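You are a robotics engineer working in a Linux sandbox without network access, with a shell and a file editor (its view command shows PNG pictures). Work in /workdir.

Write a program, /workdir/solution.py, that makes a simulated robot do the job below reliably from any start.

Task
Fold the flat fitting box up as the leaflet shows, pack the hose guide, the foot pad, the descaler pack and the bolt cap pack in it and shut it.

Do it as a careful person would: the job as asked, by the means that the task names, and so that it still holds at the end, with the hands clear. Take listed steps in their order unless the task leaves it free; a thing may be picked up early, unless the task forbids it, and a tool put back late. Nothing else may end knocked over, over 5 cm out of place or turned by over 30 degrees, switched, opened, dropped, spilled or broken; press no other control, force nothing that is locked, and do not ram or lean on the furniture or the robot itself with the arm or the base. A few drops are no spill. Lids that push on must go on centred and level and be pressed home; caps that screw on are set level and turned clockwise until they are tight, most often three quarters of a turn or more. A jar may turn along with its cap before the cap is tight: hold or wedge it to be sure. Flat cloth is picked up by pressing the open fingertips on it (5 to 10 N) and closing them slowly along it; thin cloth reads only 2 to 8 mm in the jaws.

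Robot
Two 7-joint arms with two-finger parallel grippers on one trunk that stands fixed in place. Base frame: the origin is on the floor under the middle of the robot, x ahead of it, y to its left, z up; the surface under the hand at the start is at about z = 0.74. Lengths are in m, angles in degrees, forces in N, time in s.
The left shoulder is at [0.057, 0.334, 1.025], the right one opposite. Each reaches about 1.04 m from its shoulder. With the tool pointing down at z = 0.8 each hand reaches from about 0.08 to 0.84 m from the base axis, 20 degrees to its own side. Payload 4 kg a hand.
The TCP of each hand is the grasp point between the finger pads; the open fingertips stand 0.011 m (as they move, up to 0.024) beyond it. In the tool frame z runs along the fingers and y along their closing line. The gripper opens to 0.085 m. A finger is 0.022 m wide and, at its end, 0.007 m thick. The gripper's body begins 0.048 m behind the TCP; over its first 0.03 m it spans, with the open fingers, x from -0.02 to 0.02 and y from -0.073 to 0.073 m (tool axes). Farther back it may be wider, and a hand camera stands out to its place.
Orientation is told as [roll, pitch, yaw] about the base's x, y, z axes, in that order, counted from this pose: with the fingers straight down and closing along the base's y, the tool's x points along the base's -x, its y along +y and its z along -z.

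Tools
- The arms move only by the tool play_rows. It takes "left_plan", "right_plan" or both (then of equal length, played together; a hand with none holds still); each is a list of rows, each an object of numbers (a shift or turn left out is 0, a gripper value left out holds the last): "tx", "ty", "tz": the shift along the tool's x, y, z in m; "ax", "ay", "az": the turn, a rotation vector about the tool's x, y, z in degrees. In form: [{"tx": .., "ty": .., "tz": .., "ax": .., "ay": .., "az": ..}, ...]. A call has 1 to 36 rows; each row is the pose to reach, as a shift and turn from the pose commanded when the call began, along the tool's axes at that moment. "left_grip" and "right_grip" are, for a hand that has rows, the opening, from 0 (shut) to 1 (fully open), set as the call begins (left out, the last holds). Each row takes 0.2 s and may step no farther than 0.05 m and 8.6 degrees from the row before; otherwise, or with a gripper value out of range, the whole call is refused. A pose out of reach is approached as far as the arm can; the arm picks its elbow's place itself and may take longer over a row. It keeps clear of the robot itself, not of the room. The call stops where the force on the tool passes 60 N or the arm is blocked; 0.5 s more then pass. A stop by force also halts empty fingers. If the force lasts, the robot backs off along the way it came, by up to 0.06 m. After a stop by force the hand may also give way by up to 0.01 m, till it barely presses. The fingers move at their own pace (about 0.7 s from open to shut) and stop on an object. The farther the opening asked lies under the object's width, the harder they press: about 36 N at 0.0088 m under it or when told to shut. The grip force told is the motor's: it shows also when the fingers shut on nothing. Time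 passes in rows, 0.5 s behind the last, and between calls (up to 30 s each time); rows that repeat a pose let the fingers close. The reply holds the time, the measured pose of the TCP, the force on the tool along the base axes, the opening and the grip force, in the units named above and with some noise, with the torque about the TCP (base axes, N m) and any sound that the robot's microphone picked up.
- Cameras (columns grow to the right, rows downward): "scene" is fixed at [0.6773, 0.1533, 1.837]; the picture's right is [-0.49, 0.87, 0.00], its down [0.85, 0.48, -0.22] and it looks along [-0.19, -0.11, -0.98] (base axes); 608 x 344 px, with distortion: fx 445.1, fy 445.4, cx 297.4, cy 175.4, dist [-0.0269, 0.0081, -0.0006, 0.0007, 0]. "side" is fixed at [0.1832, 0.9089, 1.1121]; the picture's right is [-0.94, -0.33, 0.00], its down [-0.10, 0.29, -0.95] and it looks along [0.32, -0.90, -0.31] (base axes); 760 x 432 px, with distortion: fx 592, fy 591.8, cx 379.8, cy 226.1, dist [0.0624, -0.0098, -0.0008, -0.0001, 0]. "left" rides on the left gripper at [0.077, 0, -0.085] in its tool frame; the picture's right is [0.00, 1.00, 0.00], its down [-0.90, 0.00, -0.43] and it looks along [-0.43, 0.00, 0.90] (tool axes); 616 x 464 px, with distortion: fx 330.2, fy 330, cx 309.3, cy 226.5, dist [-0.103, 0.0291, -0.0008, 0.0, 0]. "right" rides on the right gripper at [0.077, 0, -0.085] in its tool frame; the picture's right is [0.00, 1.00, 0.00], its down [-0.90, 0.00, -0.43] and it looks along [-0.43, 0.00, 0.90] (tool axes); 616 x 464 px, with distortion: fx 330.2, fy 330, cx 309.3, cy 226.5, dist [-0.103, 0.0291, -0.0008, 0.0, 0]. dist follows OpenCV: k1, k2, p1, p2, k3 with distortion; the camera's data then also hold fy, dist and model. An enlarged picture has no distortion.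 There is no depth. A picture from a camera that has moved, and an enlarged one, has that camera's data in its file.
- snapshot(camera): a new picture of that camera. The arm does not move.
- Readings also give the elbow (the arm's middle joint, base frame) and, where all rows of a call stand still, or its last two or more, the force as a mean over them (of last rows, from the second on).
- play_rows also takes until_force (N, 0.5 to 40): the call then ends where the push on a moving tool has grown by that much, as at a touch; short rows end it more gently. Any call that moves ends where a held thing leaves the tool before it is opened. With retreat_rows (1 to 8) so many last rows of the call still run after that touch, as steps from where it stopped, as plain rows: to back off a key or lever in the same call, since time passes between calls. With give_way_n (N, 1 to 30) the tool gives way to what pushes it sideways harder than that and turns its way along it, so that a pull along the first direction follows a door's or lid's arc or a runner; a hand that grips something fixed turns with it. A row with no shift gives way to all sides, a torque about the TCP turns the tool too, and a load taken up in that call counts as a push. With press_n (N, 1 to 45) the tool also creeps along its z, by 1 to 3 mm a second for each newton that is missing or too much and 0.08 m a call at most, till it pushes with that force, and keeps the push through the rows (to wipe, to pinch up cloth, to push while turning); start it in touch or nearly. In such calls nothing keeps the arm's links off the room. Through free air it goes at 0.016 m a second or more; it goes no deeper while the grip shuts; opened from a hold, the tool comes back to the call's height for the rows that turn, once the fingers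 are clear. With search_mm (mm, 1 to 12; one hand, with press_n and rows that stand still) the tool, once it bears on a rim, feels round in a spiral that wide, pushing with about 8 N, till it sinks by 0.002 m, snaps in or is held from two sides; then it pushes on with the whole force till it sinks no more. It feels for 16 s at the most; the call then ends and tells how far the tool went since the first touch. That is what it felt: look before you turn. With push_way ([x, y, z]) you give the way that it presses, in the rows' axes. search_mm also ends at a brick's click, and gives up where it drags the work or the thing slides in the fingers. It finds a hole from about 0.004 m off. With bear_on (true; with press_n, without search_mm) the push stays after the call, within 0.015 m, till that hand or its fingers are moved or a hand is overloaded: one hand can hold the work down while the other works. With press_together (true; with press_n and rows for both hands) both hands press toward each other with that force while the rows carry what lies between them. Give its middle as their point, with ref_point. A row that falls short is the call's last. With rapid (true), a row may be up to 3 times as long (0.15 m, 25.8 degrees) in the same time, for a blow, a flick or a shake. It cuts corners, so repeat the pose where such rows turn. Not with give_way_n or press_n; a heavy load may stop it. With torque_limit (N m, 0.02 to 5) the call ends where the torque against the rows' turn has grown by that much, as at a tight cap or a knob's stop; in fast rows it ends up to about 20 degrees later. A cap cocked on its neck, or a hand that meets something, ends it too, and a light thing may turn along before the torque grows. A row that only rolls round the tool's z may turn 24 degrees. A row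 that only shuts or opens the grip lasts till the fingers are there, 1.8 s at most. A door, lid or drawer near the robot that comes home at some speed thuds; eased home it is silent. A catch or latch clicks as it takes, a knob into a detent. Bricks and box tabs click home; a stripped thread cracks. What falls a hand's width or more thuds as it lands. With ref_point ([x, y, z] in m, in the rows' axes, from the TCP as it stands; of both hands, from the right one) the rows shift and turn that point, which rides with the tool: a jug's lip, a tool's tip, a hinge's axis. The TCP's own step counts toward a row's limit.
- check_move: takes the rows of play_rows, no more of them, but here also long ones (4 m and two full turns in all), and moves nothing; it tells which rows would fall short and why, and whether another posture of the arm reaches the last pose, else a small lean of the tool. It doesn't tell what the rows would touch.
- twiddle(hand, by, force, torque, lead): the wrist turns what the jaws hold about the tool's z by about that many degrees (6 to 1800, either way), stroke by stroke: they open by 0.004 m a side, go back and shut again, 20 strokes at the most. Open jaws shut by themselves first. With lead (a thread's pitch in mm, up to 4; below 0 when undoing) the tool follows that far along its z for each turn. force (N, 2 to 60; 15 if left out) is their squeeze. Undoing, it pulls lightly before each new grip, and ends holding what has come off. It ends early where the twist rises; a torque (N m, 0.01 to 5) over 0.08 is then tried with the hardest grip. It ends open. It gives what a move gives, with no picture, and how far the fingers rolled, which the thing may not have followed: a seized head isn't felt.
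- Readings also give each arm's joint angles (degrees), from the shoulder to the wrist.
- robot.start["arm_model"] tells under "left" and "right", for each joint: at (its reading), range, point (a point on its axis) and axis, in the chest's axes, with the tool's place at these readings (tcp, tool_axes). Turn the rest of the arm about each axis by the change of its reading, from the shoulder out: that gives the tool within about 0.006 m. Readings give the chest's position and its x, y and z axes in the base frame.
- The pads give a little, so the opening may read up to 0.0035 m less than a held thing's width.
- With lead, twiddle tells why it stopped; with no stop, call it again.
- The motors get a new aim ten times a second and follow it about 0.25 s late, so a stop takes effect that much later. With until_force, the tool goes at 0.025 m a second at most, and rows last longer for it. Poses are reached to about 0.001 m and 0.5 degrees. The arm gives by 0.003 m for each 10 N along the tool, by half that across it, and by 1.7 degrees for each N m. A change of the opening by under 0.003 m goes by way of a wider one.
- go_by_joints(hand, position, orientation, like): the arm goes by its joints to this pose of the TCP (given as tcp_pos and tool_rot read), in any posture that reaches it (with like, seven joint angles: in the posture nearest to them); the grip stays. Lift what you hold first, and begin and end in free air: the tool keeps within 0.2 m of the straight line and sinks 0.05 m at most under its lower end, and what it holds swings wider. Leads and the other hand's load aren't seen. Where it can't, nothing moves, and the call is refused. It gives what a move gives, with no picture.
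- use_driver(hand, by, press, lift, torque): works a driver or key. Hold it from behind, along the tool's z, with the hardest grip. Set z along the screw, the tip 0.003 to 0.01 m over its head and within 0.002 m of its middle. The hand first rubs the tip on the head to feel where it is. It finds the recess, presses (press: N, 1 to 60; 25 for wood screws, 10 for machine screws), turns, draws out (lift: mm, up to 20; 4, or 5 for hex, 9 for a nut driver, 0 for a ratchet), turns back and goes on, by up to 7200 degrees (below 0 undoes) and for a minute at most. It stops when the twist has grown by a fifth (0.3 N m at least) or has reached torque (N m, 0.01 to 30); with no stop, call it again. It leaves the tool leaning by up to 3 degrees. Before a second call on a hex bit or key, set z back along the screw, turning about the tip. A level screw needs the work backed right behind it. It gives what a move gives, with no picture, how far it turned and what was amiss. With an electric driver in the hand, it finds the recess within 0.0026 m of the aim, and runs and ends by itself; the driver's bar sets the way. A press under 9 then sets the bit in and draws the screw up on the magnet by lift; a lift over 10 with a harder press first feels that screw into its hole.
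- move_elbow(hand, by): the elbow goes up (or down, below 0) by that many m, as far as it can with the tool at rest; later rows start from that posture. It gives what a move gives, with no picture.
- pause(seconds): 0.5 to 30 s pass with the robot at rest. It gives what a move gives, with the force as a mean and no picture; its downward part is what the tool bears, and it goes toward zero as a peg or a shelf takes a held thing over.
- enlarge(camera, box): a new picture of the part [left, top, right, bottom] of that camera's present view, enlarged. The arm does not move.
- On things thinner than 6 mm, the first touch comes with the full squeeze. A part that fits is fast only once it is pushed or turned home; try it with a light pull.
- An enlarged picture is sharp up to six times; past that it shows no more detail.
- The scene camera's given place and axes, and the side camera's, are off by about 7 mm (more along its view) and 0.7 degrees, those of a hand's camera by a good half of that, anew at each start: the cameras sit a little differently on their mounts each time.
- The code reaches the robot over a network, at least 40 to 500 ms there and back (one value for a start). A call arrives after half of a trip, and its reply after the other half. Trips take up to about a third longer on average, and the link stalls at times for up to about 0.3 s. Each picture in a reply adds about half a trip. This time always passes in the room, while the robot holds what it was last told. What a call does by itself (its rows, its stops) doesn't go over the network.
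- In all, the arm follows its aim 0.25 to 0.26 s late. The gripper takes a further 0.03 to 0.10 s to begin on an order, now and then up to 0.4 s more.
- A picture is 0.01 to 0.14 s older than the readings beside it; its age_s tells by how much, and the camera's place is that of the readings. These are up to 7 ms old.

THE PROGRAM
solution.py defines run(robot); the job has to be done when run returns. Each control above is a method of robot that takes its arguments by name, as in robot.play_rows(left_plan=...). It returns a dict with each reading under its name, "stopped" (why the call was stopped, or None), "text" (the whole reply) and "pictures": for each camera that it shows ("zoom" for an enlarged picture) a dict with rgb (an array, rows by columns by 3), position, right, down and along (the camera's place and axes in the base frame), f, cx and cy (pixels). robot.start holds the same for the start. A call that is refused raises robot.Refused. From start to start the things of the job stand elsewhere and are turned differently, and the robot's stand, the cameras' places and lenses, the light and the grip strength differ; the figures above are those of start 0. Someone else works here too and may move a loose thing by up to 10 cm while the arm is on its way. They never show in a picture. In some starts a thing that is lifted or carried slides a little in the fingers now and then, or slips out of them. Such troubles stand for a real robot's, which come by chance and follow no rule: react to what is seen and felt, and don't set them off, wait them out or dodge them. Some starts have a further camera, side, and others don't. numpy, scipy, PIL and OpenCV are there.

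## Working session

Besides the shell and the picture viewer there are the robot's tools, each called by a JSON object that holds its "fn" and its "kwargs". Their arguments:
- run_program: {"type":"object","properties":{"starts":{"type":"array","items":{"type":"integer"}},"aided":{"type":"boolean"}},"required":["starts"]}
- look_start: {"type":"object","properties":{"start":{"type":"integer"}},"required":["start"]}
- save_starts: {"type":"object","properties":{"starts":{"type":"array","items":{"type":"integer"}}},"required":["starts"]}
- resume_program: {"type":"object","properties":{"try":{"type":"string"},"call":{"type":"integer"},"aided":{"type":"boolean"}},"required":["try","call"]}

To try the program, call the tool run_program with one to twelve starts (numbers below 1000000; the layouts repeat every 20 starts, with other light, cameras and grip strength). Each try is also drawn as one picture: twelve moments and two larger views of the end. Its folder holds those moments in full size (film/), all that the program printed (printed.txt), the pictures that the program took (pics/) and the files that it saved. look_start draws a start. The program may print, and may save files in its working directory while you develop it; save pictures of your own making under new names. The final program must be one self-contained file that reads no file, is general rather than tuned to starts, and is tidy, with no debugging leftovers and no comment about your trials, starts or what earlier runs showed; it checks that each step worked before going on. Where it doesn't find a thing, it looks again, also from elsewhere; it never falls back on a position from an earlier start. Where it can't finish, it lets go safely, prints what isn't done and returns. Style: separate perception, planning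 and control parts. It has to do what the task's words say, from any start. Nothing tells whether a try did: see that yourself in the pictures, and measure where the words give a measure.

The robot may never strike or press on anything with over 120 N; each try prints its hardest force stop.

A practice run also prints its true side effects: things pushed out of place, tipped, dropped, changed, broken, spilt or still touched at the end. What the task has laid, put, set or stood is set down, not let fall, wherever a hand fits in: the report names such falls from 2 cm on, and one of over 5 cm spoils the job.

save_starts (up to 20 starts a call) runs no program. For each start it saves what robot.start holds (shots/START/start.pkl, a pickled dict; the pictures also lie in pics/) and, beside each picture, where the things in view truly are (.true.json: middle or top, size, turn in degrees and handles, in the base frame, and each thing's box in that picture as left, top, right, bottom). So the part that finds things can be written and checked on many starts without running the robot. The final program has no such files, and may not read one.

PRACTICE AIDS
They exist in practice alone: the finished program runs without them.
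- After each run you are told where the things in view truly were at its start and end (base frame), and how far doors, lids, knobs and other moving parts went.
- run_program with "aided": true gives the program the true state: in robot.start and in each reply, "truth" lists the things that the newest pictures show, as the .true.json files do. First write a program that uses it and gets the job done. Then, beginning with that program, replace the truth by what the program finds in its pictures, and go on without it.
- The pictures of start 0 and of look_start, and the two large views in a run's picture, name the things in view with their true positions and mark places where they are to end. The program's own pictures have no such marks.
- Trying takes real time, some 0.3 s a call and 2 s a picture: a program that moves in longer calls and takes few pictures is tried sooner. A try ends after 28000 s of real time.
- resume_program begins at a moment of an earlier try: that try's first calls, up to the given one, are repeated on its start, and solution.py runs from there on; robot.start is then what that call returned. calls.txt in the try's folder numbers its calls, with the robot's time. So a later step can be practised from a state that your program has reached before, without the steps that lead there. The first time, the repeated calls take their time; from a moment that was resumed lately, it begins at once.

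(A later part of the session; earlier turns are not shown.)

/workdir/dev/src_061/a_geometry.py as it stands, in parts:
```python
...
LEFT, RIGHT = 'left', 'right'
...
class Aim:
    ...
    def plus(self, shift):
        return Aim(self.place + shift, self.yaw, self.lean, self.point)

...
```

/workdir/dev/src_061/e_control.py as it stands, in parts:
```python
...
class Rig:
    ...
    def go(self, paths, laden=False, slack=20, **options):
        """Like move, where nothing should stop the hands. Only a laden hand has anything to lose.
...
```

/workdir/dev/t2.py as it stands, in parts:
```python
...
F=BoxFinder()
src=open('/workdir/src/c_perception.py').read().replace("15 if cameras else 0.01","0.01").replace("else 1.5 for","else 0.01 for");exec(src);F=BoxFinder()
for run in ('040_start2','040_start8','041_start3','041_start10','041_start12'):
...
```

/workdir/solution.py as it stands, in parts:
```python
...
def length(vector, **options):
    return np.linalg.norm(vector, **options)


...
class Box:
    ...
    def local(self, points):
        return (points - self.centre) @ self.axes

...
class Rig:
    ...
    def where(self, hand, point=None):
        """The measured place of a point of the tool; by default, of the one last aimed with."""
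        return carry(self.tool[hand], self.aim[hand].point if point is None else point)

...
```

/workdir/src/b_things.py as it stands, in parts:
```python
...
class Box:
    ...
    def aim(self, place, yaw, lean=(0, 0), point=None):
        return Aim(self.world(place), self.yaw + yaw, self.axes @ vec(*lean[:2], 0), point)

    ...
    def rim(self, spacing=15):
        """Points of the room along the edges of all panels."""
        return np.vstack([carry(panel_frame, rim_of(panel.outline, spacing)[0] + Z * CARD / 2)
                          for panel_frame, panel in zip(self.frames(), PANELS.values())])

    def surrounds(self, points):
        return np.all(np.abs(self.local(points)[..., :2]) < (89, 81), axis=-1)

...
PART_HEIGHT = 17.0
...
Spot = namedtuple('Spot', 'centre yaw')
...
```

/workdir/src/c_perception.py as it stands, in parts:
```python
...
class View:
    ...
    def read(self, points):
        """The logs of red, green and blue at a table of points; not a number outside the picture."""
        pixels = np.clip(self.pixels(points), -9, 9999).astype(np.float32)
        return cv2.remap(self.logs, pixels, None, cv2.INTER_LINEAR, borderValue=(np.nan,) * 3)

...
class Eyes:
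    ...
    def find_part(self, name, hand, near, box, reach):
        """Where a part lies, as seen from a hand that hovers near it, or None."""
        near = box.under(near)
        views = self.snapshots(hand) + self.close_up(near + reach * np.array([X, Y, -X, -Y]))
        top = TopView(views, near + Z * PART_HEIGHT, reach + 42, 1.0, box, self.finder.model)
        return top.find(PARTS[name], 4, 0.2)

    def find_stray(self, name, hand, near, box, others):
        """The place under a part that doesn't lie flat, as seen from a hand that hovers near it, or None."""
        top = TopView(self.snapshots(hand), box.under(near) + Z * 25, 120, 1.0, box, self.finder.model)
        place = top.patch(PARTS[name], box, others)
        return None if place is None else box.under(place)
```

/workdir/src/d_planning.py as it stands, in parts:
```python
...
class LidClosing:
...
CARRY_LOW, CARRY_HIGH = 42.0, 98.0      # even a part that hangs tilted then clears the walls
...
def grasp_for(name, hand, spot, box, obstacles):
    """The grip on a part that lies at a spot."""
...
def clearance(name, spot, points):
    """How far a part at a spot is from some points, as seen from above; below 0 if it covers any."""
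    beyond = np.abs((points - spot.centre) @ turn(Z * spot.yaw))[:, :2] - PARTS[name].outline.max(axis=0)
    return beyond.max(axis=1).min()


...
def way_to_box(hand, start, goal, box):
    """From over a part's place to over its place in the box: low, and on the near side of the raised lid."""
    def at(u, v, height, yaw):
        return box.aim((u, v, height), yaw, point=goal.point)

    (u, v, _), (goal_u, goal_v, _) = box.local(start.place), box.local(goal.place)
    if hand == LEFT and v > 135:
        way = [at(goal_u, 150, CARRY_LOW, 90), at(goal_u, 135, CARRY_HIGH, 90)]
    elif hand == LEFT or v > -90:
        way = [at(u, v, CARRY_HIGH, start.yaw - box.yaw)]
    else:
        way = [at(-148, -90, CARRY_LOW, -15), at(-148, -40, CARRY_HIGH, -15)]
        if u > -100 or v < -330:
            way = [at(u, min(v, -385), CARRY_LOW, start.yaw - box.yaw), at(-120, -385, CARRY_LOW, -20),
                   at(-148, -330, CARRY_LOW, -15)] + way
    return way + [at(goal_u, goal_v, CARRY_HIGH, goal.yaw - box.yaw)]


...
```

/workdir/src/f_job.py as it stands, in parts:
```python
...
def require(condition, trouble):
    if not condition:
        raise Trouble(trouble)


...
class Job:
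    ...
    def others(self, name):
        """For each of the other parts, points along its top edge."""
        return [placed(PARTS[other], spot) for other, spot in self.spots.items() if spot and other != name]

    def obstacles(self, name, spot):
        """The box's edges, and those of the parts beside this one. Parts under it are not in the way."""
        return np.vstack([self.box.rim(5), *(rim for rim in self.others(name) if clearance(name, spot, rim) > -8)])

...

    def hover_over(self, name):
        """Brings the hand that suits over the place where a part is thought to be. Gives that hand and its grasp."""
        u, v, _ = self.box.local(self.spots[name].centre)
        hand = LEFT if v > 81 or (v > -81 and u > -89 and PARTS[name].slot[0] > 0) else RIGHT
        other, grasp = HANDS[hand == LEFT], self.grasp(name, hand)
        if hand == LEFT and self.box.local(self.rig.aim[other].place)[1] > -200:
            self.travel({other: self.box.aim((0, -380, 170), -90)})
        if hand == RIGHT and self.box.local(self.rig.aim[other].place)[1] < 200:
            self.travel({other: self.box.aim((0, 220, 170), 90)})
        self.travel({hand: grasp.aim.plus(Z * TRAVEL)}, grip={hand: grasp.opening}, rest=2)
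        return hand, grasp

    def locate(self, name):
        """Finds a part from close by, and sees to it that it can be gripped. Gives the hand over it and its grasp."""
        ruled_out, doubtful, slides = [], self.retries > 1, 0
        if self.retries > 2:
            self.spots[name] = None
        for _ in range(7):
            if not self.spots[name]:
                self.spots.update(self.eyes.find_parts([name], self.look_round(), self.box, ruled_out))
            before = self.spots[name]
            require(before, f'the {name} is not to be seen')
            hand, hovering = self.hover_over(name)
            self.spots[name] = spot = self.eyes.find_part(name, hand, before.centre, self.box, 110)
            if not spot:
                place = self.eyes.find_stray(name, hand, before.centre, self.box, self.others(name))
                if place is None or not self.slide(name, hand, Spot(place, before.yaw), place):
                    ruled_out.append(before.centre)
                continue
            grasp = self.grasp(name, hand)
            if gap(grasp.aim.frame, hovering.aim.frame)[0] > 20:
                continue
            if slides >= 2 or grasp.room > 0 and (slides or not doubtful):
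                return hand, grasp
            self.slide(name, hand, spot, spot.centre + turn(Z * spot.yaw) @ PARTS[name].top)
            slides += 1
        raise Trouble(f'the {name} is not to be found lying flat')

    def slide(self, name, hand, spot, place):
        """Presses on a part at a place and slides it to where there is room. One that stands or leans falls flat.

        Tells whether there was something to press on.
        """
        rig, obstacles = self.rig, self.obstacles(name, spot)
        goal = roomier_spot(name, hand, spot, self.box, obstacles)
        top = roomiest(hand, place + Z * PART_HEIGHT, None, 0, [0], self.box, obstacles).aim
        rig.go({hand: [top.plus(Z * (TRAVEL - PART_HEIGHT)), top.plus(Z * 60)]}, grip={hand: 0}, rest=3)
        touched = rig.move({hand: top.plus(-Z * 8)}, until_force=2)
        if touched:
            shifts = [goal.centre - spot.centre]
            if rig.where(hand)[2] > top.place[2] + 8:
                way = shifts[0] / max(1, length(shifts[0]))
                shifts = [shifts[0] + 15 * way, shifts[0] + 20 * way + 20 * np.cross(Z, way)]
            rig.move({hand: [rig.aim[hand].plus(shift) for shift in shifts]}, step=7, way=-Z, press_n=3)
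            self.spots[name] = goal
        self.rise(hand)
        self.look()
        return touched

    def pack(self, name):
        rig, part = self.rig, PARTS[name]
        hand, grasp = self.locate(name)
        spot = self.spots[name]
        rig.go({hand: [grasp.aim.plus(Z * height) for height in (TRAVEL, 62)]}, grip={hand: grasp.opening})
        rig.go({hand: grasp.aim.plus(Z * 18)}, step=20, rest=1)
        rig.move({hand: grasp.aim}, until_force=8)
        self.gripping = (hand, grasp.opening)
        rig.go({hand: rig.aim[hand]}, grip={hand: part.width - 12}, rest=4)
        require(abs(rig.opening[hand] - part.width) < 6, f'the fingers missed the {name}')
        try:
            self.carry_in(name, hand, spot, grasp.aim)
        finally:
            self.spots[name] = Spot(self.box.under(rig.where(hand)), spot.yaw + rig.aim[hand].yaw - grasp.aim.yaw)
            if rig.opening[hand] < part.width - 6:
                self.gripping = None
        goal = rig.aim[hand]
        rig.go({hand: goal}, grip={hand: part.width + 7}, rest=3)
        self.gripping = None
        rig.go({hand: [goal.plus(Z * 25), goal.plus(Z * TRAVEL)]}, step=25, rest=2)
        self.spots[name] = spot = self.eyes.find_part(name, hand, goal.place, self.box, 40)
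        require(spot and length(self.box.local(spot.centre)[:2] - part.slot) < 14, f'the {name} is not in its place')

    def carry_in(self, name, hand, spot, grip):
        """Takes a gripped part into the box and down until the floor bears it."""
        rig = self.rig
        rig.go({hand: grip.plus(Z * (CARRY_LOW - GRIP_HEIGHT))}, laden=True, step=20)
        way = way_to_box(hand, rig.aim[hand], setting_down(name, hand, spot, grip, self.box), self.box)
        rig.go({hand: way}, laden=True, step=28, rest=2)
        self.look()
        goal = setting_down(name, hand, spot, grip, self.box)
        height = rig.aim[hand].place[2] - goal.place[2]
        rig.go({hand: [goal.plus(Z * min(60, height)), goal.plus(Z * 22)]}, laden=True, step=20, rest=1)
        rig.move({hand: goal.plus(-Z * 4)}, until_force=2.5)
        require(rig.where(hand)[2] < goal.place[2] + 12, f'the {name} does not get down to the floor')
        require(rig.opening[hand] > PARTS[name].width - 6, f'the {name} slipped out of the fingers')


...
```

{"fn": "resume_program", "kwargs": {"try": "061_start125", "call": 309, "aided": true}}

```text
start 125: the program ran to its end; ended at 837 s after 217 calls; force stops 0; side effects: fitbox plugs was dropped, not set down; fitbox crook was dropped, not set down; fitbox pad was dropped, not set down; hose guide was let fall 9 cm into its place; foot pad was let fall 9 cm into its place; bolt cap pack was let fall 7 cm into its place; picture: runs/064_start125/film.png
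truly, at the start (base frame, m): flat fitting box middle [0.511, 0.103, 0.75], turned 174.0 degrees; hose guide middle [0.508, 0.345, 0.757], turned -85.0 degrees; flat fitting box inside top [0.51, 0.101, 0.752], turned 174.0 degrees; foot pad middle [0.414, 0.414, 0.757], turned -35.0 degrees; descaler pack middle [0.502, -0.377, 0.757], turned 120.0 degrees; bolt cap pack middle [0.614, -0.33, 0.757], turned 35.0 degrees; flat fitting box lid flap middle [0.477, -0.205, 0.75], turned to 0.0 degrees (shut 90.0, open 0.0); flat fitting box inner wall middle [0.529, 0.269, 0.75], turned to -0.0 degrees (shut 90.0, open 0.0); flat fitting box lid middle [0.488, -0.107, 0.75], turned to 0.0 degrees (shut 90.0, open 0.0); flat fitting box left lid wing middle [0.592, -0.122, 0.75], turned to 0.0 degrees (shut 90.0, open 0.0); flat fitting box wall top middle [0.525, 0.24, 0.75], turned to -0.0 degrees (shut 90.0, open 0.0); flat fitting box front wall middle [0.522, 0.21, 0.75], turned to -0.0 degrees (shut 90.0, open 0.0); flat fitting box right lid wing middle [0.383, -0.099, 0.75], turned to 0.0 degrees (shut 90.0, open 0.0); flat fitting box right front ear middle [0.407, 0.222, 0.75], turned to -0.0 degrees (shut 90.0, open 0.0); flat fitting box back wall middle [0.499, -0.005, 0.75], turned to -0.0 degrees (shut 90.0, open 0.0); flat fitting box left front ear middle [0.637, 0.197, 0.75], turned to -0.0 degrees (shut 90.0, open 0.0)
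truly, at the end (base frame, m): flat fitting box middle [0.527, 0.079, 0.75], turned 177.0 degrees; hose guide middle [0.557, 0.107, 0.76], turned 176.0 degrees; flat fitting box inside top [0.527, 0.077, 0.752], turned 177.0 degrees; foot pad middle [0.556, 0.044, 0.76], turned -3.0 degrees; descaler pack middle [0.489, 0.115, 0.76], turned 86.0 degrees; bolt cap pack middle [0.49, 0.119, 0.777], turned 88.0 degrees; flat fitting box wall top middle [0.532, 0.157, 0.803], turned to 92.6 degrees (shut 90.0, open 0.0); flat fitting box right front ear middle [0.472, 0.16, 0.777], turned to 89.6 degrees (shut 90.0, open 0.0); flat fitting box inner wall middle [0.531, 0.153, 0.777], turned to 86.6 degrees (shut 90.0, open 0.0); flat fitting box right side middle [0.438, 0.084, 0.777], turned to 89.5 degrees (shut 90.0, open 0.0); flat fitting box front wall middle [0.532, 0.16, 0.777], turned to 89.5 degrees (shut 90.0, open 0.0); flat fitting box right back ear middle [0.463, 0.005, 0.777], turned to 92.4 degrees (shut 90.0, open 0.0); flat fitting box left side middle [0.616, 0.074, 0.777], turned to 89.7 degrees (shut 90.0, open 0.0); flat fitting box left back ear middle [0.582, -0.002, 0.777], turned to 91.8 degrees (shut 90.0, open 0.0); flat fitting box back wall middle [0.521, -0.027, 0.763], turned to 26.8 degrees (shut 90.0, open 0.0); fitting box kit board middle [0.593, 0.025, 0.744], turned -96.0 degrees
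truly, parts that move: flat fitting box lid flap turns from 90 (shut) to 0 (open) degrees: 0 at the start, 0 to 57.8 on the way, 57.7 at the end; flat fitting box inner wall turns from 90 (shut) to 0 (open) degrees: -0 at the start, -0 to 86.6 on the way, 86.6 at the end; flat fitting box lid turns from 90 (shut) to 0 (open) degrees: 0 at the start, -1.3 to 0 on the way, -1.3 at the end; flat fitting box left lid wing turns from 90 (shut) to 0 (open) degrees: 0 at the start, 0 to 89.7 on the way, 89.6 at the end; flat fitting box wall top turns from 90 (shut) to 0 (open) degrees: -0 at the start, -0 to 92.7 on the way, 92.6 at the end; flat fitting box front wall turns from 90 (shut) to 0 (open) degrees: -0 at the start, -0 to 89.5 on the way, 89.5 at the end; flat fitting box right lid wing turns from 90 (shut) to 0 (open) degrees: 0 at the start, 0 to 89.8 on the way, 89.8 at the end; flat fitting box right front ear turns from 90 (shut) to 0 (open) degrees: -0 at the start, -0 to 89.6 on the way, 89.6 at the end
Trouble in pack the hose guide dropped
Trouble in pack the foot pad dropped
Trouble in pack the descaler pack dropped
Trouble in pack the bolt cap pack dropped
```

```bash
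cd /workdir; grep -E "DROPPED|PART|STRAY|PRINT|slide|===|Error" runs/064_start125/log.txt | grep -v LOOK | cut -c1-130 | head -110
```

```text
=== step 12 pack the hose guide after call 309
  PART 0 hose guide [-25. 237. 0.] 276 | true [-25. 238. -0.] -85.0 tilt 0
DROPPED hose guide -68 20
PRINT Trouble in pack the hose guide dropped
  PART 2 hose guide [-17. 30. 3.] 56 | true [-16. 32. 3.] -125.0 tilt 180
  PART 3 hose guide [-16. 30. 3.] 56 | true [-16. 32. 3.] -125.0 tilt 180
332 550s slide:1633 | l [-32.9 39. 79.9] F[0.1 -0.1 -0.4] w0
333 553s slide:1634 | l [-33.4 39.2 19.7] F[-0.6 -0.1 2.2] w0
334 555s slide:1640 | l [-45.2 17.7 19.6] F[-0.1 1.6 4.3] w0
  PART 5 hose guide [-21. 20. 3.] 56 | true [-20. 21. 3.] -126.0 tilt 180
343 567s slide:1633 | l [-38.5 28.7 82. ] F[0.3 -0.3 -0.7] w0
344 570s slide:1634 | l [-37.9 30. 19.8] F[-0.2 0.2 0.7] w0
345 572s slide:1640 | l [-45.5 16.2 19.7] F[0.4 0.6 3. ] w0
  PART 7 hose guide [-26. 11. 3.] 56 | true [-25. 12. 3.] -126.0 tilt 180
  PART 9 hose guide [26. 28. 3.] 352 | true [26. 30. 3.] 174.0 tilt 180
=== step 13 pack the foot pad after call 368
  PART 10 foot pad [-123. 298. 0.] 0 | true [-123. 300. -0.] -35.0 tilt 0
DROPPED foot pad 40 -25
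PRINT Trouble in pack the foot pad dropped
  PART 12 foot pad [38. -24. 3.] 0 | true [39. -24. 3.] -49.0 tilt 0
  PART 14 foot pad [30. -35. 3.] 0 | true [31. -33. 3.] -4.0 tilt 0
=== step 14 pack the descaler pack after call 402
  PART 15 descaler pack [28. -482. 0.] 120 | true [29. -482. -0.] 120.0 tilt 0
DROPPED descaler pack -74 -20
PRINT Trouble in pack the descaler pack dropped
  PART 17 descaler pack [-74. -24. 3.] 84 | true [-63. -19. 3.] 81.0 tilt 90
425 694s slide:1633 | r [-74.5 -23.4 78.5] F[-0.4 0.2 -0.3] w0
426 696s slide:1634 | r [-73.7 -23.6 44.8] F[-1.1 -0.4 1.4] w0
427 700s slide:1640 | r [-42.1 69.5 41.5] F[0.6 0.3 0. ] w0
  PART 19 descaler pack [-73. -34. 3.] 84 | true [-58. -20. 3.] 83.0 tilt 90
  PART 20 descaler pack [-69. -32. 3.] 84 | true [-58. -20. 3.] 83.0 tilt 90
439 712s slide:1633 | r [-69.7 -31.1 79.3] F[0.2 0. -0.2] w0
440 715s slide:1634 | r [-70.1 -31.5 44.7] F[0.1 -1.1 1.3] w0
441 718s slide:1640 | r [-14.8 -11. 41. ] F[0.2 0. -0.7] w0
  PART 22 descaler pack [-29. -21. 3.] 84 | true [-28. -20. 3.] 84.0 tilt 180
  PART 24 descaler pack [-38. -31. 3.] 84 | true [-38. -31. 3.] 83.0 tilt 180
=== step 15 pack the bolt cap pack after call 464
  PART 25 bolt cap pack [139. -430. 0.] 36 | true [141. -429. -0.] 35.0 tilt 0
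DROPPED bolt cap pack -30 -5
PRINT Trouble in pack the bolt cap pack dropped
  PART 27 bolt cap pack [-27. -14. 3.] 84 | true [-26. -6. 20.] 83.0 tilt 0
487 787s slide:1633 | r [-26.9 -13.1 78.8] F[-0. 0.4 -0.4] w0
488 790s slide:1634 | r [-27.8 -12.7 36.8] F[0.2 -0.3 1.6] w0
489 793s slide:1640 | r [-30. -52.3 36.8] F[-0.9 0.8 3.5] w0
  PART 29 bolt cap pack [-30. -24. 3.] 84 | true [-29. -18. 20.] 85.0 tilt 0
498 802s slide:1633 | r [-29.4 -25.3 78.9] F[0.1 0.3 -0.5] w0
499 805s slide:1634 | r [-30.2 -24.3 36.9] F[-0. -0.9 0.5] w0
500 807s slide:1640 | r [-31.1 -63.9 36.6] F[-1.6 1.9 2.8] w0
  PART 31 bolt cap pack [-32. -36. 3.] 88 | true [-31. -29. 20.] 86.0 tilt 0
  PART 32 bolt cap pack [-32. -34. 3.] 88 | true [-31. -29. 20.] 86.0 tilt 0
  PART 34 bolt cap pack [-38. 35. 3.] 88 | true [-39. 38. 20.] 88.0 tilt 0
```

```bash
cd /workdir; python3 - <<'E'
p='src/d_planning.py'; s=open(p).read()
s=s.replace('''    if hand == LEFT and v > 135:''','''    end = at(goal_u, goal_v, CARRY_LOW, goal.yaw - box.yaw)
    if box.surrounds(start.place):
        return [end]
    if hand == LEFT and v > 135:''')
s=s.replace("    return way + [at(goal_u, goal_v, CARRY_HIGH, goal.yaw - box.yaw)]","    return way + [end.plus(Z * (CARRY_HIGH - CARRY_LOW)), end]")
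s=s.replace('"""From over a part\'s place to over its place in the box: low, and on the near side of the raised lid."""','"""From over a part\'s place to over its place in the box: low but for the wall, and round the raised lid."""')
open(p,'w').write(s)

p='src/c_perception.py'; s=open(p).read()
s=s.replace('''        """Where a part lies, as seen from a hand that hovers near it, or None."""
        near = box.under(near)
''','''        """Where a part lies, level with the place `near`, as seen from a hand that hovers there, or None."""
''')
s=s.replace("box.under(near) + Z * 25","near + Z * 25")
open(p,'w').write(s)

p='src/f_job.py'; s=open(p).read()
old=s[s.index("    def obstacles(self, name, spot):"):s.index("    def hover_over(self, name):")]
new='''    def obstacles(self, name):
        return np.vstack([self.box.rim(5), *self.others(name)])

    def grasp(self, name, hand):
        return grasp_for(name, hand, self.spots[name], self.box, self.obstacles(name))

    def spot_near(self, name, hand, near):
        """Where a part lies near a place: on the board, on the box's floor, or on a part that is packed."""
        spot = self.eyes.find_part(name, hand, near, self.box, 110)
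        if spot and self.box.surrounds(spot.centre):
            stacked = any(clearance(name, spot, rim) < -8 for rim in self.others(name))
            spot = self.eyes.find_part(name, hand, self.box.under(spot.centre) + Z * PART_HEIGHT * stacked, self.box, 30)
        return spot and Spot(spot.centre if self.box.surrounds(spot.centre) else self.box.under(spot.centre), spot.yaw)

'''
s=s.replace(old,new).replace("self.obstacles(name, spot)","self.obstacles(name)")
s=s.replace('''            hand, hovering = self.hover_over(name)
            self.spots[name] = spot = self.eyes.find_part(name, hand, before.centre, self.box, 110)
            if not spot:
                place = self.eyes.find_stray(name, hand, before.centre, self.box, self.others(name))
                if place is None or not self.slide(name, hand, Spot(place, before.yaw), place):
                    ruled_out.append(before.centre)
''','''            hand, hovering = self.hover_over(name)
            near = self.box.under(before.centre)
            self.spots[name] = spot = self.spot_near(name, hand, near)
            if not spot:
                place = self.eyes.find_stray(name, hand, near, self.box, self.others(name))
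                if place is None or not self.slide(name, hand, Spot(place, before.yaw), place):
                    ruled_out.append(near)
''')
s=s.replace("spot = self.eyes.find_part(name, hand, goal.place, self.box, 40)","spot = self.eyes.find_part(name, hand, self.box.under(goal.place), self.box, 40)")
s=s.replace('''        height = rig.aim[hand].place[2] - goal.place[2]
        rig.go({hand: [goal.plus(Z * min(60, height)), goal.plus(Z * 22)]}, laden=True, step=20, rest=1)
''','''        rig.go({hand: [goal.plus(Z * 35), goal.plus(Z * 22)]}, laden=True, step=20, rest=1)
''')
open(p,'w').write(s)
E
python3 - <<'E'
p='/workdir/src/f_job.py'; s=open(p).read()
old=s[s.index("    def spot_near("):s.index("    def hover_over(self, name):")]
new='''    def spot_near(self, name, hand, near):
        """Where a part lies near a place: on the board, on the box's floor, or on top of another part."""
        spot = self.eyes.find_part(name, hand, near, self.box, 110)
        if not spot:
            return None
        under = self.box.under(spot.centre)
        if self.box.surrounds(under) and any(clearance(name, spot, rim) < -8 for rim in self.others(name)):
            return self.eyes.find_part(name, hand, under + Z * PART_HEIGHT, self.box, 30)
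        return Spot(under, spot.yaw)

'''
open(p,'w').write(s.replace(old,new))
E
sed -n '/# -* packing/,$p' src/f_job.py
```

```text
    # ------------------------------------------------------------------ packing

    def others(self, name):
        """For each of the other parts, points along its top edge."""
        return [placed(PARTS[other], spot) for other, spot in self.spots.items() if spot and other != name]

    def obstacles(self, name):
        return np.vstack([self.box.rim(5), *self.others(name)])

    def grasp(self, name, hand):
        return grasp_for(name, hand, self.spots[name], self.box, self.obstacles(name))

    def spot_near(self, name, hand, near):
        """Where a part lies near a place: on the board, on the box's floor, or on top of another part."""
        spot = self.eyes.find_part(name, hand, near, self.box, 110)
        if not spot:
            return None
        under = self.box.under(spot.centre)
        if self.box.surrounds(under) and any(clearance(name, spot, rim) < -8 for rim in self.others(name)):
            return self.eyes.find_part(name, hand, under + Z * PART_HEIGHT, self.box, 30)
        return Spot(under, spot.yaw)

    def hover_over(self, name):
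        """Brings the hand that suits over the place where a part is thought to be. Gives that hand and its grasp."""
        u, v, _ = self.box.local(self.spots[name].centre)
        hand = LEFT if v > 81 or (v > -81 and u > -89 and PARTS[name].slot[0] > 0) else RIGHT
        other, grasp = HANDS[hand == LEFT], self.grasp(name, hand)
        if hand == LEFT and self.box.local(self.rig.aim[other].place)[1] > -200:
            self.travel({other: self.box.aim((0, -380, 170), -90)})
        if hand == RIGHT and self.box.local(self.rig.aim[other].place)[1] < 200:
            self.travel({other: self.box.aim((0, 220, 170), 90)})
        self.travel({hand: grasp.aim.plus(Z * TRAVEL)}, grip={hand: grasp.opening}, rest=2)
        return hand, grasp

    def locate(self, name):
        """Finds a part from close by, and sees to it that it can be gripped. Gives the hand over it and its grasp."""
        ruled_out, doubtful, slides = [], self.retries > 1, 0
        if self.retries > 2:
            self.spots[name] = None
        for _ in range(7):
            if not self.spots[name]:
                self.spots.update(self.eyes.find_parts([name], self.look_round(), self.box, ruled_out))
            before = self.spots[name]
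            require(before, f'the {name} is not to be seen')
            hand, hovering = self.hover_over(name)
            near = self.box.under(before.centre)
            self.spots[name] = spot = self.spot_near(name, hand, near)
            if not spot:
                place = self.eyes.find_stray(name, hand, near, self.box, self.others(name))
                if place is None or not self.slide(name, hand, Spot(place, before.yaw), place):
                    ruled_out.append(near)
                continue
            grasp = self.grasp(name, hand)
            if gap(grasp.aim.frame, hovering.aim.frame)[0] > 20:
                continue
            if slides >= 2 or grasp.room > 0 and (slides or not doubtful):
                return hand, grasp
            self.slide(name, hand, spot, spot.centre + turn(Z * spot.yaw) @ PARTS[name].top)
            slides += 1
        raise Trouble(f'the {name} is not to be found lying flat')

    def slide(self, name, hand, spot, place):
        """Presses on a part at a place and slides it to where there is room. One that stands or leans falls flat.

        Tells whether there was something to press on.
        """
        rig, obstacles = self.rig, self.obstacles(name)
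        goal = roomier_spot(name, hand, spot, self.box, obstacles)
        top = roomiest(hand, place + Z * PART_HEIGHT, None, 0, [0], self.box, obstacles).aim
        rig.go({hand: [top.plus(Z * (TRAVEL - PART_HEIGHT)), top.plus(Z * 60)]}, grip={hand: 0}, rest=3)
        touched = rig.move({hand: top.plus(-Z * 8)}, until_force=2)
        if touched:
            shifts = [goal.centre - spot.centre]
            if rig.where(hand)[2] > top.place[2] + 8:
                way = shifts[0] / max(1, length(shifts[0]))
                shifts = [shifts[0] + 15 * way, shifts[0] + 20 * way + 20 * np.cross(Z, way)]
            rig.move({hand: [rig.aim[hand].plus(shift) for shift in shifts]}, step=7, way=-Z, press_n=3)
            self.spots[name] = goal
        self.rise(hand)
        self.look()
        return touched

    def pack(self, name):
        rig, part = self.rig, PARTS[name]
        hand, grasp = self.locate(name)
        spot = self.spots[name]
        rig.go({hand: [grasp.aim.plus(Z * height) for height in (TRAVEL, 62)]}, grip={hand: grasp.opening})
        rig.go({hand: grasp.aim.plus(Z * 18)}, step=20, rest=1)
        rig.move({hand: grasp.aim}, until_force=8)
        self.gripping = (hand, grasp.opening)
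        rig.go({hand: rig.aim[hand]}, grip={hand: part.width - 12}, rest=4)
        require(abs(rig.opening[hand] - part.width) < 6, f'the fingers missed the {name}')
        try:
            self.carry_in(name, hand, spot, grasp.aim)
        finally:
            self.spots[name] = Spot(self.box.under(rig.where(hand)), spot.yaw + rig.aim[hand].yaw - grasp.aim.yaw)
            if rig.opening[hand] < part.width - 6:
                self.gripping = None
        goal = rig.aim[hand]
        rig.go({hand: goal}, grip={hand: part.width + 7}, rest=3)
        self.gripping = None
        rig.go({hand: [goal.plus(Z * 25), goal.plus(Z * TRAVEL)]}, step=25, rest=2)
        self.spots[name] = spot = self.eyes.find_part(name, hand, self.box.under(goal.place), self.box, 40)
        require(spot and length(self.box.local(spot.centre)[:2] - part.slot) < 14, f'the {name} is not in its place')

    def carry_in(self, name, hand, spot, grip):
        """Takes a gripped part into the box and down until the floor bears it."""
        rig = self.rig
        rig.go({hand: grip.plus(Z * (CARRY_LOW - GRIP_HEIGHT))}, laden=True, step=20)
        way = way_to_box(hand, rig.aim[hand], setting_down(name, hand, spot, grip, self.box), self.box)
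        rig.go({hand: way}, laden=True, step=28, rest=2)
        self.look()
        goal = setting_down(name, hand, spot, grip, self.box)
        rig.go({hand: [goal.plus(Z * 35), goal.plus(Z * 22)]}, laden=True, step=20, rest=1)
        rig.move({hand: goal.plus(-Z * 4)}, until_force=2.5)
        require(rig.where(hand)[2] < goal.place[2] + 12, f'the {name} does not get down to the floor')
        require(rig.opening[hand] > PARTS[name].width - 6, f'the {name} slipped out of the fingers')


def run(robot):
    job = Job(robot)
    steps = job.steps()
    while steps and job.attempt(*steps[0]):
        steps.pop(0)
    if steps:
        print('Not done: ' + '; '.join(what for what, _, _ in steps) + '.')
    else:
        print('The box is folded, packed and shut.')
```

```bash
cd /workdir; python3 - <<'E'
p='/workdir/src/f_job.py'; s=open(p).read()
s=s.replace('''        require(rig.where(hand)[2] < goal.place[2] + 12, f'the {name} does not get down to the floor')
''','''        on_another = PART_HEIGHT if self.retries > 1 else 0
        require(rig.where(hand)[2] < goal.place[2] + max(12, on_another + 4), f'the {name} does not get down')
''')
s=s.replace('''        self.spots[name] = spot = self.eyes.find_part(name, hand, self.box.under(goal.place), self.box, 40)
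        require(spot and length(self.box.local(spot.centre)[:2] - part.slot) < 14, f'the {name} is not in its place')
''','''        self.spots[name] = spot = self.eyes.find_part(name, hand, self.box.under(goal.place), self.box, 40)
        require(spot and length(self.box.local(spot.centre)[:2] - part.slot) < 14 + 2 * self.retries,
                f'the {name} is not in its place')
''')
s=s.replace('''        on_another = PART_HEIGHT if self.retries > 1 else 0
        require(rig.where(hand)[2] < goal.place[2] + max(12, on_another + 4), f'the {name} does not get down')
''','''        highest = 12 if self.retries < 2 else PART_HEIGHT + 4     # it may have to lie on a part that has shifted
        require(rig.where(hand)[2] < goal.place[2] + highest, f'the {name} does not get down to the floor')
''')
open(p,'w').write(s)
E
mv hack.py dev/hack_drops.py; rm -f resume.txt; ./mkf.sh; awk 'length>120' solution.py; wc -l solution.py
```

```text
1705 solution.py
```

{"fn": "run_program", "kwargs": {"starts": [155,142,120]}}

```text
start 155: the program ran to its end; ended at 642 s after 417 calls; force stops 0; side effects: none; picture: runs/065_start155/film.png
truly, at the start (base frame, m): flat fitting box middle [0.422, 0.162, 0.75], turned -178.0 degrees; hose guide middle [0.38, 0.466, 0.757], turned 9.0 degrees; flat fitting box inside top [0.422, 0.16, 0.752], turned -178.0 degrees; foot pad middle [0.276, 0.444, 0.757], turned 130.0 degrees; descaler pack middle [0.587, -0.269, 0.757], turned -123.0 degrees; bolt cap pack middle [0.315, -0.248, 0.757], turned -102.0 degrees; flat fitting box lid middle [0.43, -0.049, 0.75], turned to 0.0 degrees (shut 90.0, open 0.0); flat fitting box right lid wing middle [0.325, -0.056, 0.75], turned to 0.0 degrees (shut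 90.0, open 0.0); flat fitting box back wall middle [0.426, 0.054, 0.75], turned to -0.0 degrees (shut 90.0, open 0.0); flat fitting box right back ear middle [0.311, 0.05, 0.75], turned to 0.0 degrees (shut 90.0, open 0.0); flat fitting box lid flap middle [0.433, -0.147, 0.75], turned to 0.0 degrees (shut 90.0, open 0.0); flat fitting box left lid wing middle [0.535, -0.049, 0.75], turned to 0.0 degrees (shut 90.0, open 0.0); flat fitting box left back ear middle [0.542, 0.059, 0.75], turned to 0.0 degrees (shut 90.0, open 0.0); flat fitting box right side middle [0.307, 0.158, 0.75], turned to -0.0 degrees (shut 90.0, open 0.0); fitting box kit board middle [0.515, 0.097, 0.744], turned -88.0 degrees; flat fitting box inner wall middle [0.416, 0.33, 0.75], turned to -0.0 degrees (shut 90.0, open 0.0)
truly, at the end (base frame, m): flat fitting box middle [0.42, 0.169, 0.75], turned -176.0 degrees; hose guide middle [0.45, 0.2, 0.76], turned 4.0 degrees; flat fitting box inside top [0.42, 0.167, 0.752], turned -176.0 degrees; foot pad middle [0.456, 0.141, 0.76], turned 116.0 degrees; descaler pack middle [0.388, 0.135, 0.76], turned -86.0 degrees; bolt cap pack middle [0.382, 0.2, 0.76], turned -86.0 degrees; flat fitting box wall top middle [0.415, 0.247, 0.803], turned to 93.1 degrees (shut 90.0, open 0.0); flat fitting box back wall middle [0.425, 0.086, 0.777], turned to 87.6 degrees (shut 90.0, open 0.0); flat fitting box front wall middle [0.415, 0.25, 0.777], turned to 89.5 degrees (shut 90.0, open 0.0); flat fitting box lid flap middle [0.416, 0.239, 0.782], turned to 87.5 degrees (shut 90.0, open 0.0); flat fitting box inner wall middle [0.415, 0.243, 0.777], turned to 86.2 degrees (shut 90.0, open 0.0); flat fitting box left front ear middle [0.475, 0.251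, 0.777], turned to 89.6 degrees (shut 90.0, open 0.0); flat fitting box right back ear middle [0.365, 0.087, 0.777], turned to 89.5 degrees (shut 90.0, open 0.0); flat fitting box left back ear middle [0.485, 0.094, 0.777], turned to 89.5 degrees (shut 90.0, open 0.0); flat fitting box right front ear middle [0.356, 0.243, 0.777], turned to 89.6 degrees (shut 90.0, open 0.0); flat fitting box lid middle [0.421, 0.161, 0.804], turned to 92.1 degrees (shut 90.0, open 0.0)
truly, parts that move: flat fitting box lid turns from 90 (shut) to 0 (open) degrees: 0 at the start, -0.6 to 92.1 on the way, 92.1 at the end; flat fitting box right lid wing turns from 90 (shut) to 0 (open) degrees: 0 at the start, 0 to 152.9 on the way, 88 at the end; flat fitting box back wall turns from 90 (shut) to 0 (open) degrees: -0 at the start, -0.2 to 90.6 on the way, 87.6 at the end; flat fitting box right back ear turns from 90 (shut) to 0 (open) degrees: 0 at the start, -75.9 to 160.2 on the way, 89.5 at the end; flat fitting box lid flap turns from 90 (shut) to 0 (open) degrees: 0 at the start, 0 to 103.2 on the way, 87.5 at the end; flat fitting box left lid wing turns from 90 (shut) to 0 (open) degrees: 0 at the start, 0 to 153.8 on the way, 88 at the end; flat fitting box left back ear turns from 90 (shut) to 0 (open) degrees: 0 at the start, -78.8 to 164.5 on the way, 89.5 at the end; flat fitting box right side turns from 90 (shut) to 0 (open) degrees: -0 at the start, -0 to 160.2 on the way, 89.8 at the end
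The box is folded, packed and shut.

start 142: the program ran to its end; ended at 724 s after 418 calls; force stops 0; side effects: none; picture: runs/065_start142/film.png
truly, at the start (base frame, m): flat fitting box middle [0.592, 0.107, 0.75], turned 176.0 degrees; hose guide middle [0.739, 0.303, 0.757], turned 72.0 degrees; flat fitting box inside top [0.592, 0.105, 0.752], turned 176.0 degrees; foot pad middle [0.462, 0.362, 0.757], turned -34.0 degrees; descaler pack middle [0.683, -0.327, 0.757], turned 63.0 degrees; bolt cap pack middle [0.438, -0.365, 0.757], turned 135.0 degrees; flat fitting box right front ear middle [0.484, 0.222, 0.75], turned to -0.0 degrees (shut 90.0, open 0.0); flat fitting box right side middle [0.477, 0.114, 0.75], turned to -0.0 degrees (shut 90.0, open 0.0); flat fitting box front wall middle [0.599, 0.215, 0.75], turned to -0.0 degrees (shut 90.0, open 0.0); flat fitting box wall top middle [0.601, 0.244, 0.75], turned to -0.0 degrees (shut 90.0, open 0.0); flat fitting box inner wall middle [0.603, 0.274, 0.75], turned to -0.0 degrees (shut 90.0, open 0.0); flat fitting box lid flap middle [0.571, -0.202, 0.75], turned to 0.0 degrees (shut 90.0, open 0.0); flat fitting box right lid wing middle [0.473, -0.101, 0.75], turned to 0.0 degrees (shut 90.0, open 0.0); flat fitting box lid middle [0.578, -0.104, 0.75], turned to 0.0 degrees (shut 90.0, open 0.0); flat fitting box right back ear middle [0.47, 0.007, 0.75], turned to 0.0 degrees (shut 90.0, open 0.0); flat fitting box left front ear middle [0.714, 0.206, 0.75], turned to -0.0 degrees (shut 90.0, open 0.0)
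truly, at the end (base frame, m): flat fitting box middle [0.591, 0.109, 0.75], turned 177.0 degrees; hose guide middle [0.625, 0.138, 0.76], turned 0.0 degrees; flat fitting box inside top [0.591, 0.107, 0.752], turned 177.0 degrees; foot pad middle [0.623, 0.077, 0.76], turned -49.0 degrees; descaler pack middle [0.554, 0.077, 0.76], turned 87.0 degrees; bolt cap pack middle [0.555, 0.145, 0.76], turned 87.0 degrees; flat fitting box wall top middle [0.595, 0.187, 0.803], turned to 92.6 degrees (shut 90.0, open 0.0); flat fitting box front wall middle [0.595, 0.191, 0.777], turned to 89.5 degrees (shut 90.0, open 0.0); flat fitting box back wall middle [0.588, 0.026, 0.777], turned to 87.6 degrees (shut 90.0, open 0.0); flat fitting box lid flap middle [0.594, 0.179, 0.782], turned to 87.6 degrees (shut 90.0, open 0.0); flat fitting box inner wall middle [0.595, 0.183, 0.777], turned to 86.6 degrees (shut 90.0, open 0.0); flat fitting box left front ear middle [0.654, 0.185, 0.777], turned to 89.6 degrees (shut 90.0, open 0.0); flat fitting box right front ear middle [0.535, 0.19, 0.777], turned to 89.6 degrees (shut 90.0, open 0.0); flat fitting box right back ear middle [0.528, 0.033, 0.777], turned to 89.5 degrees (shut 90.0, open 0.0); flat fitting box left back ear middle [0.648, 0.028, 0.777], turned to 89.5 degrees (shut 90.0, open 0.0); flat fitting box lid middle [0.591, 0.102, 0.804], turned to 92.0 degrees (shut 90.0, open 0.0)
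truly, parts that move: flat fitting box right front ear turns from 90 (shut) to 0 (open) degrees: -0 at the start, -76.5 to 150.4 on the way, 89.6 at the end; flat fitting box right side turns from 90 (shut) to 0 (open) degrees: -0 at the start, -0 to 160.4 on the way, 89.7 at the end; flat fitting box front wall turns from 90 (shut) to 0 (open) degrees: -0 at the start, -0 to 90.6 on the way, 89.5 at the end; flat fitting box wall top turns from 90 (shut) to 0 (open) degrees: -0 at the start, -0 to 93.9 on the way, 92.6 at the end; flat fitting box inner wall turns from 90 (shut) to 0 (open) degrees: -0 at the start, -0 to 127 on the way, 86.6 at the end; flat fitting box lid flap turns from 90 (shut) to 0 (open) degrees: 0 at the start, 0 to 104 on the way, 87.6 at the end; flat fitting box right lid wing turns from 90 (shut) to 0 (open) degrees: 0 at the start, 0 to 154.6 on the way, 88 at the end; flat fitting box lid turns from 90 (shut) to 0 (open) degrees: 0 at the start, -0.7 to 92 on the way, 92 at the end
The box is folded, packed and shut.

start 120: the program ran to its end; ended at 636 s after 417 calls; force stops 0; side effects: none; picture: runs/065_start120/film.png
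truly, at the start (base frame, m): flat fitting box middle [0.544, 0.112, 0.75], turned -177.0 degrees; hose guide middle [0.635, 0.36, 0.757], turned -113.0 degrees; flat fitting box inside top [0.544, 0.11, 0.752], turned -177.0 degrees; foot pad middle [0.516, 0.437, 0.757], turned 99.0 degrees; descaler pack middle [0.615, -0.373, 0.757], turned -59.0 degrees; bolt cap pack middle [0.46, -0.355, 0.757], turned 102.0 degrees; flat fitting box right lid wing middle [0.45, -0.108, 0.75], turned to 0.0 degrees (shut 90.0, open 0.0); flat fitting box wall top middle [0.537, 0.25, 0.75], turned to -0.0 degrees (shut 90.0, open 0.0); flat fitting box inner wall middle [0.535, 0.279, 0.75], turned to -0.0 degrees (shut 90.0, open 0.0); flat fitting box front wall middle [0.538, 0.22, 0.75], turned to -0.0 degrees (shut 90.0, open 0.0); flat fitting box lid middle [0.555, -0.099, 0.75], turned to 0.0 degrees (shut 90.0, open 0.0); flat fitting box right front ear middle [0.423, 0.213, 0.75], turned to -0.0 degrees (shut 90.0, open 0.0); flat fitting box right back ear middle [0.434, -0.002, 0.75], turned to 0.0 degrees (shut 90.0, open 0.0); flat fitting box lid flap middle [0.56, -0.197, 0.75], turned to 0.0 degrees (shut 90.0, open 0.0); flat fitting box back wall middle [0.549, 0.004, 0.75], turned to -0.0 degrees (shut 90.0, open 0.0); flat fitting box right side middle [0.428, 0.106, 0.75], turned to -0.0 degrees (shut 90.0, open 0.0)
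truly, at the end (base frame, m): flat fitting box middle [0.541, 0.115, 0.75], turned -177.0 degrees; hose guide middle [0.57, 0.148, 0.76], turned -178.0 degrees; flat fitting box inside top [0.541, 0.114, 0.752], turned -177.0 degrees; foot pad middle [0.575, 0.088, 0.76], turned 84.0 degrees; descaler pack middle [0.507, 0.081, 0.76], turned -87.0 degrees; bolt cap pack middle [0.501, 0.148, 0.76], turned 93.0 degrees; flat fitting box wall top middle [0.536, 0.194, 0.803], turned to 91.8 degrees (shut 90.0, open 0.0); flat fitting box back wall middle [0.546, 0.033, 0.777], turned to 87.6 degrees (shut 90.0, open 0.0); flat fitting box front wall middle [0.536, 0.197, 0.777], turned to 89.5 degrees (shut 90.0, open 0.0); flat fitting box lid flap middle [0.537, 0.186, 0.782], turned to 87.6 degrees (shut 90.0, open 0.0); flat fitting box inner wall middle [0.537, 0.19, 0.777], turned to 87.4 degrees (shut 90.0, open 0.0); flat fitting box right back ear middle [0.486, 0.033, 0.777], turned to 89.5 degrees (shut 90.0, open 0.0); flat fitting box left front ear middle [0.596, 0.197, 0.777], turned to 89.6 degrees (shut 90.0, open 0.0); flat fitting box left back ear middle [0.606, 0.041, 0.777], turned to 89.5 degrees (shut 90.0, open 0.0); flat fitting box right front ear middle [0.477, 0.19, 0.777], turned to 89.6 degrees (shut 90.0, open 0.0); flat fitting box lid middle [0.541, 0.108, 0.804], turned to 92.1 degrees (shut 90.0, open 0.0)
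truly, parts that move: flat fitting box right lid wing turns from 90 (shut) to 0 (open) degrees: 0 at the start, 0 to 155 on the way, 88.1 at the end; flat fitting box wall top turns from 90 (shut) to 0 (open) degrees: -0 at the start, -0 to 93.2 on the way, 91.8 at the end; flat fitting box inner wall turns from 90 (shut) to 0 (open) degrees: -0 at the start, -0 to 129.4 on the way, 87.4 at the end; flat fitting box front wall turns from 90 (shut) to 0 (open) degrees: -0 at the start, -0.1 to 90.5 on the way, 89.5 at the end; flat fitting box lid turns from 90 (shut) to 0 (open) degrees: 0 at the start, -0.7 to 92.1 on the way, 92.1 at the end; flat fitting box right front ear turns from 90 (shut) to 0 (open) degrees: -0 at the start, -76.2 to 148.7 on the way, 89.6 at the end; flat fitting box right back ear turns from 90 (shut) to 0 (open) degrees: 0 at the start, -76.2 to 161.1 on the way, 89.5 at the end; flat fitting box lid flap turns from 90 (shut) to 0 (open) degrees: 0 at the start, 0 to 103.5 on the way, 87.6 at the end
The box is folded, packed and shut.
```

View /workdir/runs/065_start142/film.png

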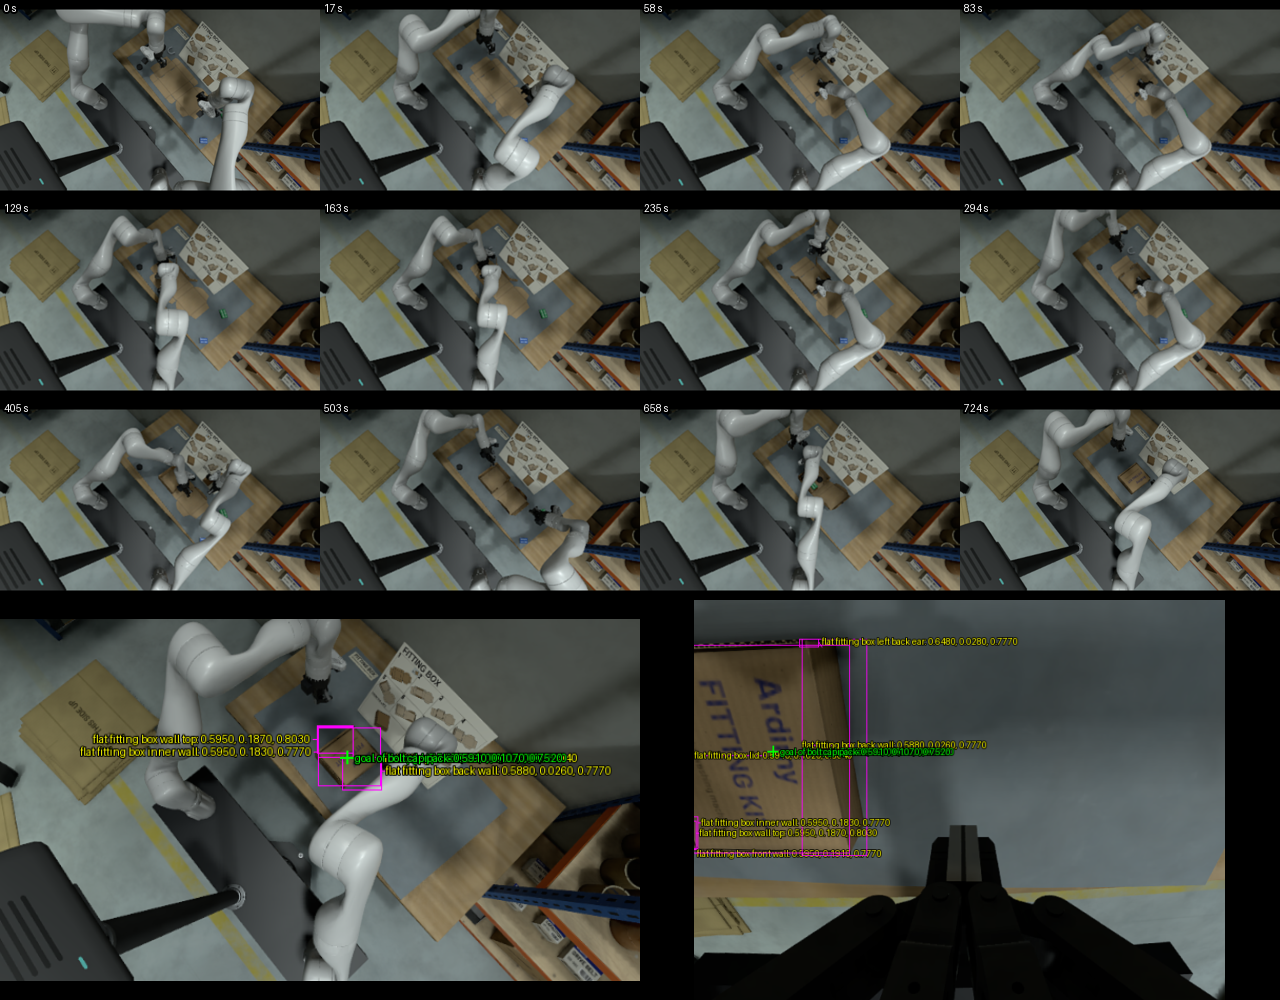

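```bash
cd /workdir; cp solution.py dev/solution_065.py; ls dev pics | head -80; ls runs | head -5; ls runs/001*/pics | head -20
```

```text
dev:
colstat.py
e1.py
e2.py
e3.py
e3_ridge.py
e4.py
e5.py
e6.py
e7.py
fk.py
hack_drops.py
lib.py
m.png
o2.py
off.py
ops.py
solution_065.py
src_041
src_045
src_050
src_055
src_061
t1.py
t10.py
t11.py
t12.py
t2.py
t20.py
t21.py
t22.py
t3.py
t4.py
t5.py
t6.py
t7.py
t8.py
t9.py
v.png

pics:
all_scene.png
m.png
m2.png
ortho.png
002_start0
003_start0
004_start0
005_start0
006_start0ls: cannot access 'runs/001*/pics': No such file or directory
```

```bash
cd /workdir; ls runs/002_start0/pics runs/003_start0/pics | head -40; ls /tmp/*.png | head -30
```

```text
runs/002_start0/pics:
000_left.json
000_left.png
000_right.json
000_right.png
000_scene.json
000_scene.png
000_side.json
000_side.png
004_left.json
004_left.png
005_scene.json
005_scene.png
006_zoom.json
006_zoom.png
007_zoom.json
007_zoom.png
008_zoom.json
008_zoom.png
009_zoom.json
009_zoom.png

runs/003_start0/pics:
000_left.json
000_left.png
000_right.json
000_right.png
000_scene.json
000_scene.png
000_side.json
000_side.png
004_left.json
004_left.png
006_left.json
006_left.png
008_zoom.json
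008_zoom.png
009_zoom.json
009_zoom.png
010_zoom.json
/tmp/m.png
```

```bash
cd /workdir; python3 - <<'E'
import cv2,glob,numpy as np
F=sorted(glob.glob('runs/002_start0/pics/00[4-9]*.png'))+sorted(glob.glob('runs/003_start0/pics/0[01][0-9]_*.png'))[4:]
T=[]
for f in F[:12]:
    im=cv2.imread(f); s=min(400/im.shape[1],300/im.shape[0]); im=cv2.resize(im,None,fx=s,fy=s); t=np.zeros((300,400,3),np.uint8); t[:im.shape[0],:im.shape[1]]=im[:300,:400]; cv2.putText(t,f[5:8]+f[-13:],(3,14),0,.5,(0,0,255)); T.append(t)
while len(T)%4: T.append(T[0]*0)
cv2.imwrite('/tmp/m.png',np.vstack([np.hstack(T[i:i+4]) for i in range(0,len(T),4)]))
E
```

```text
(no output)
```

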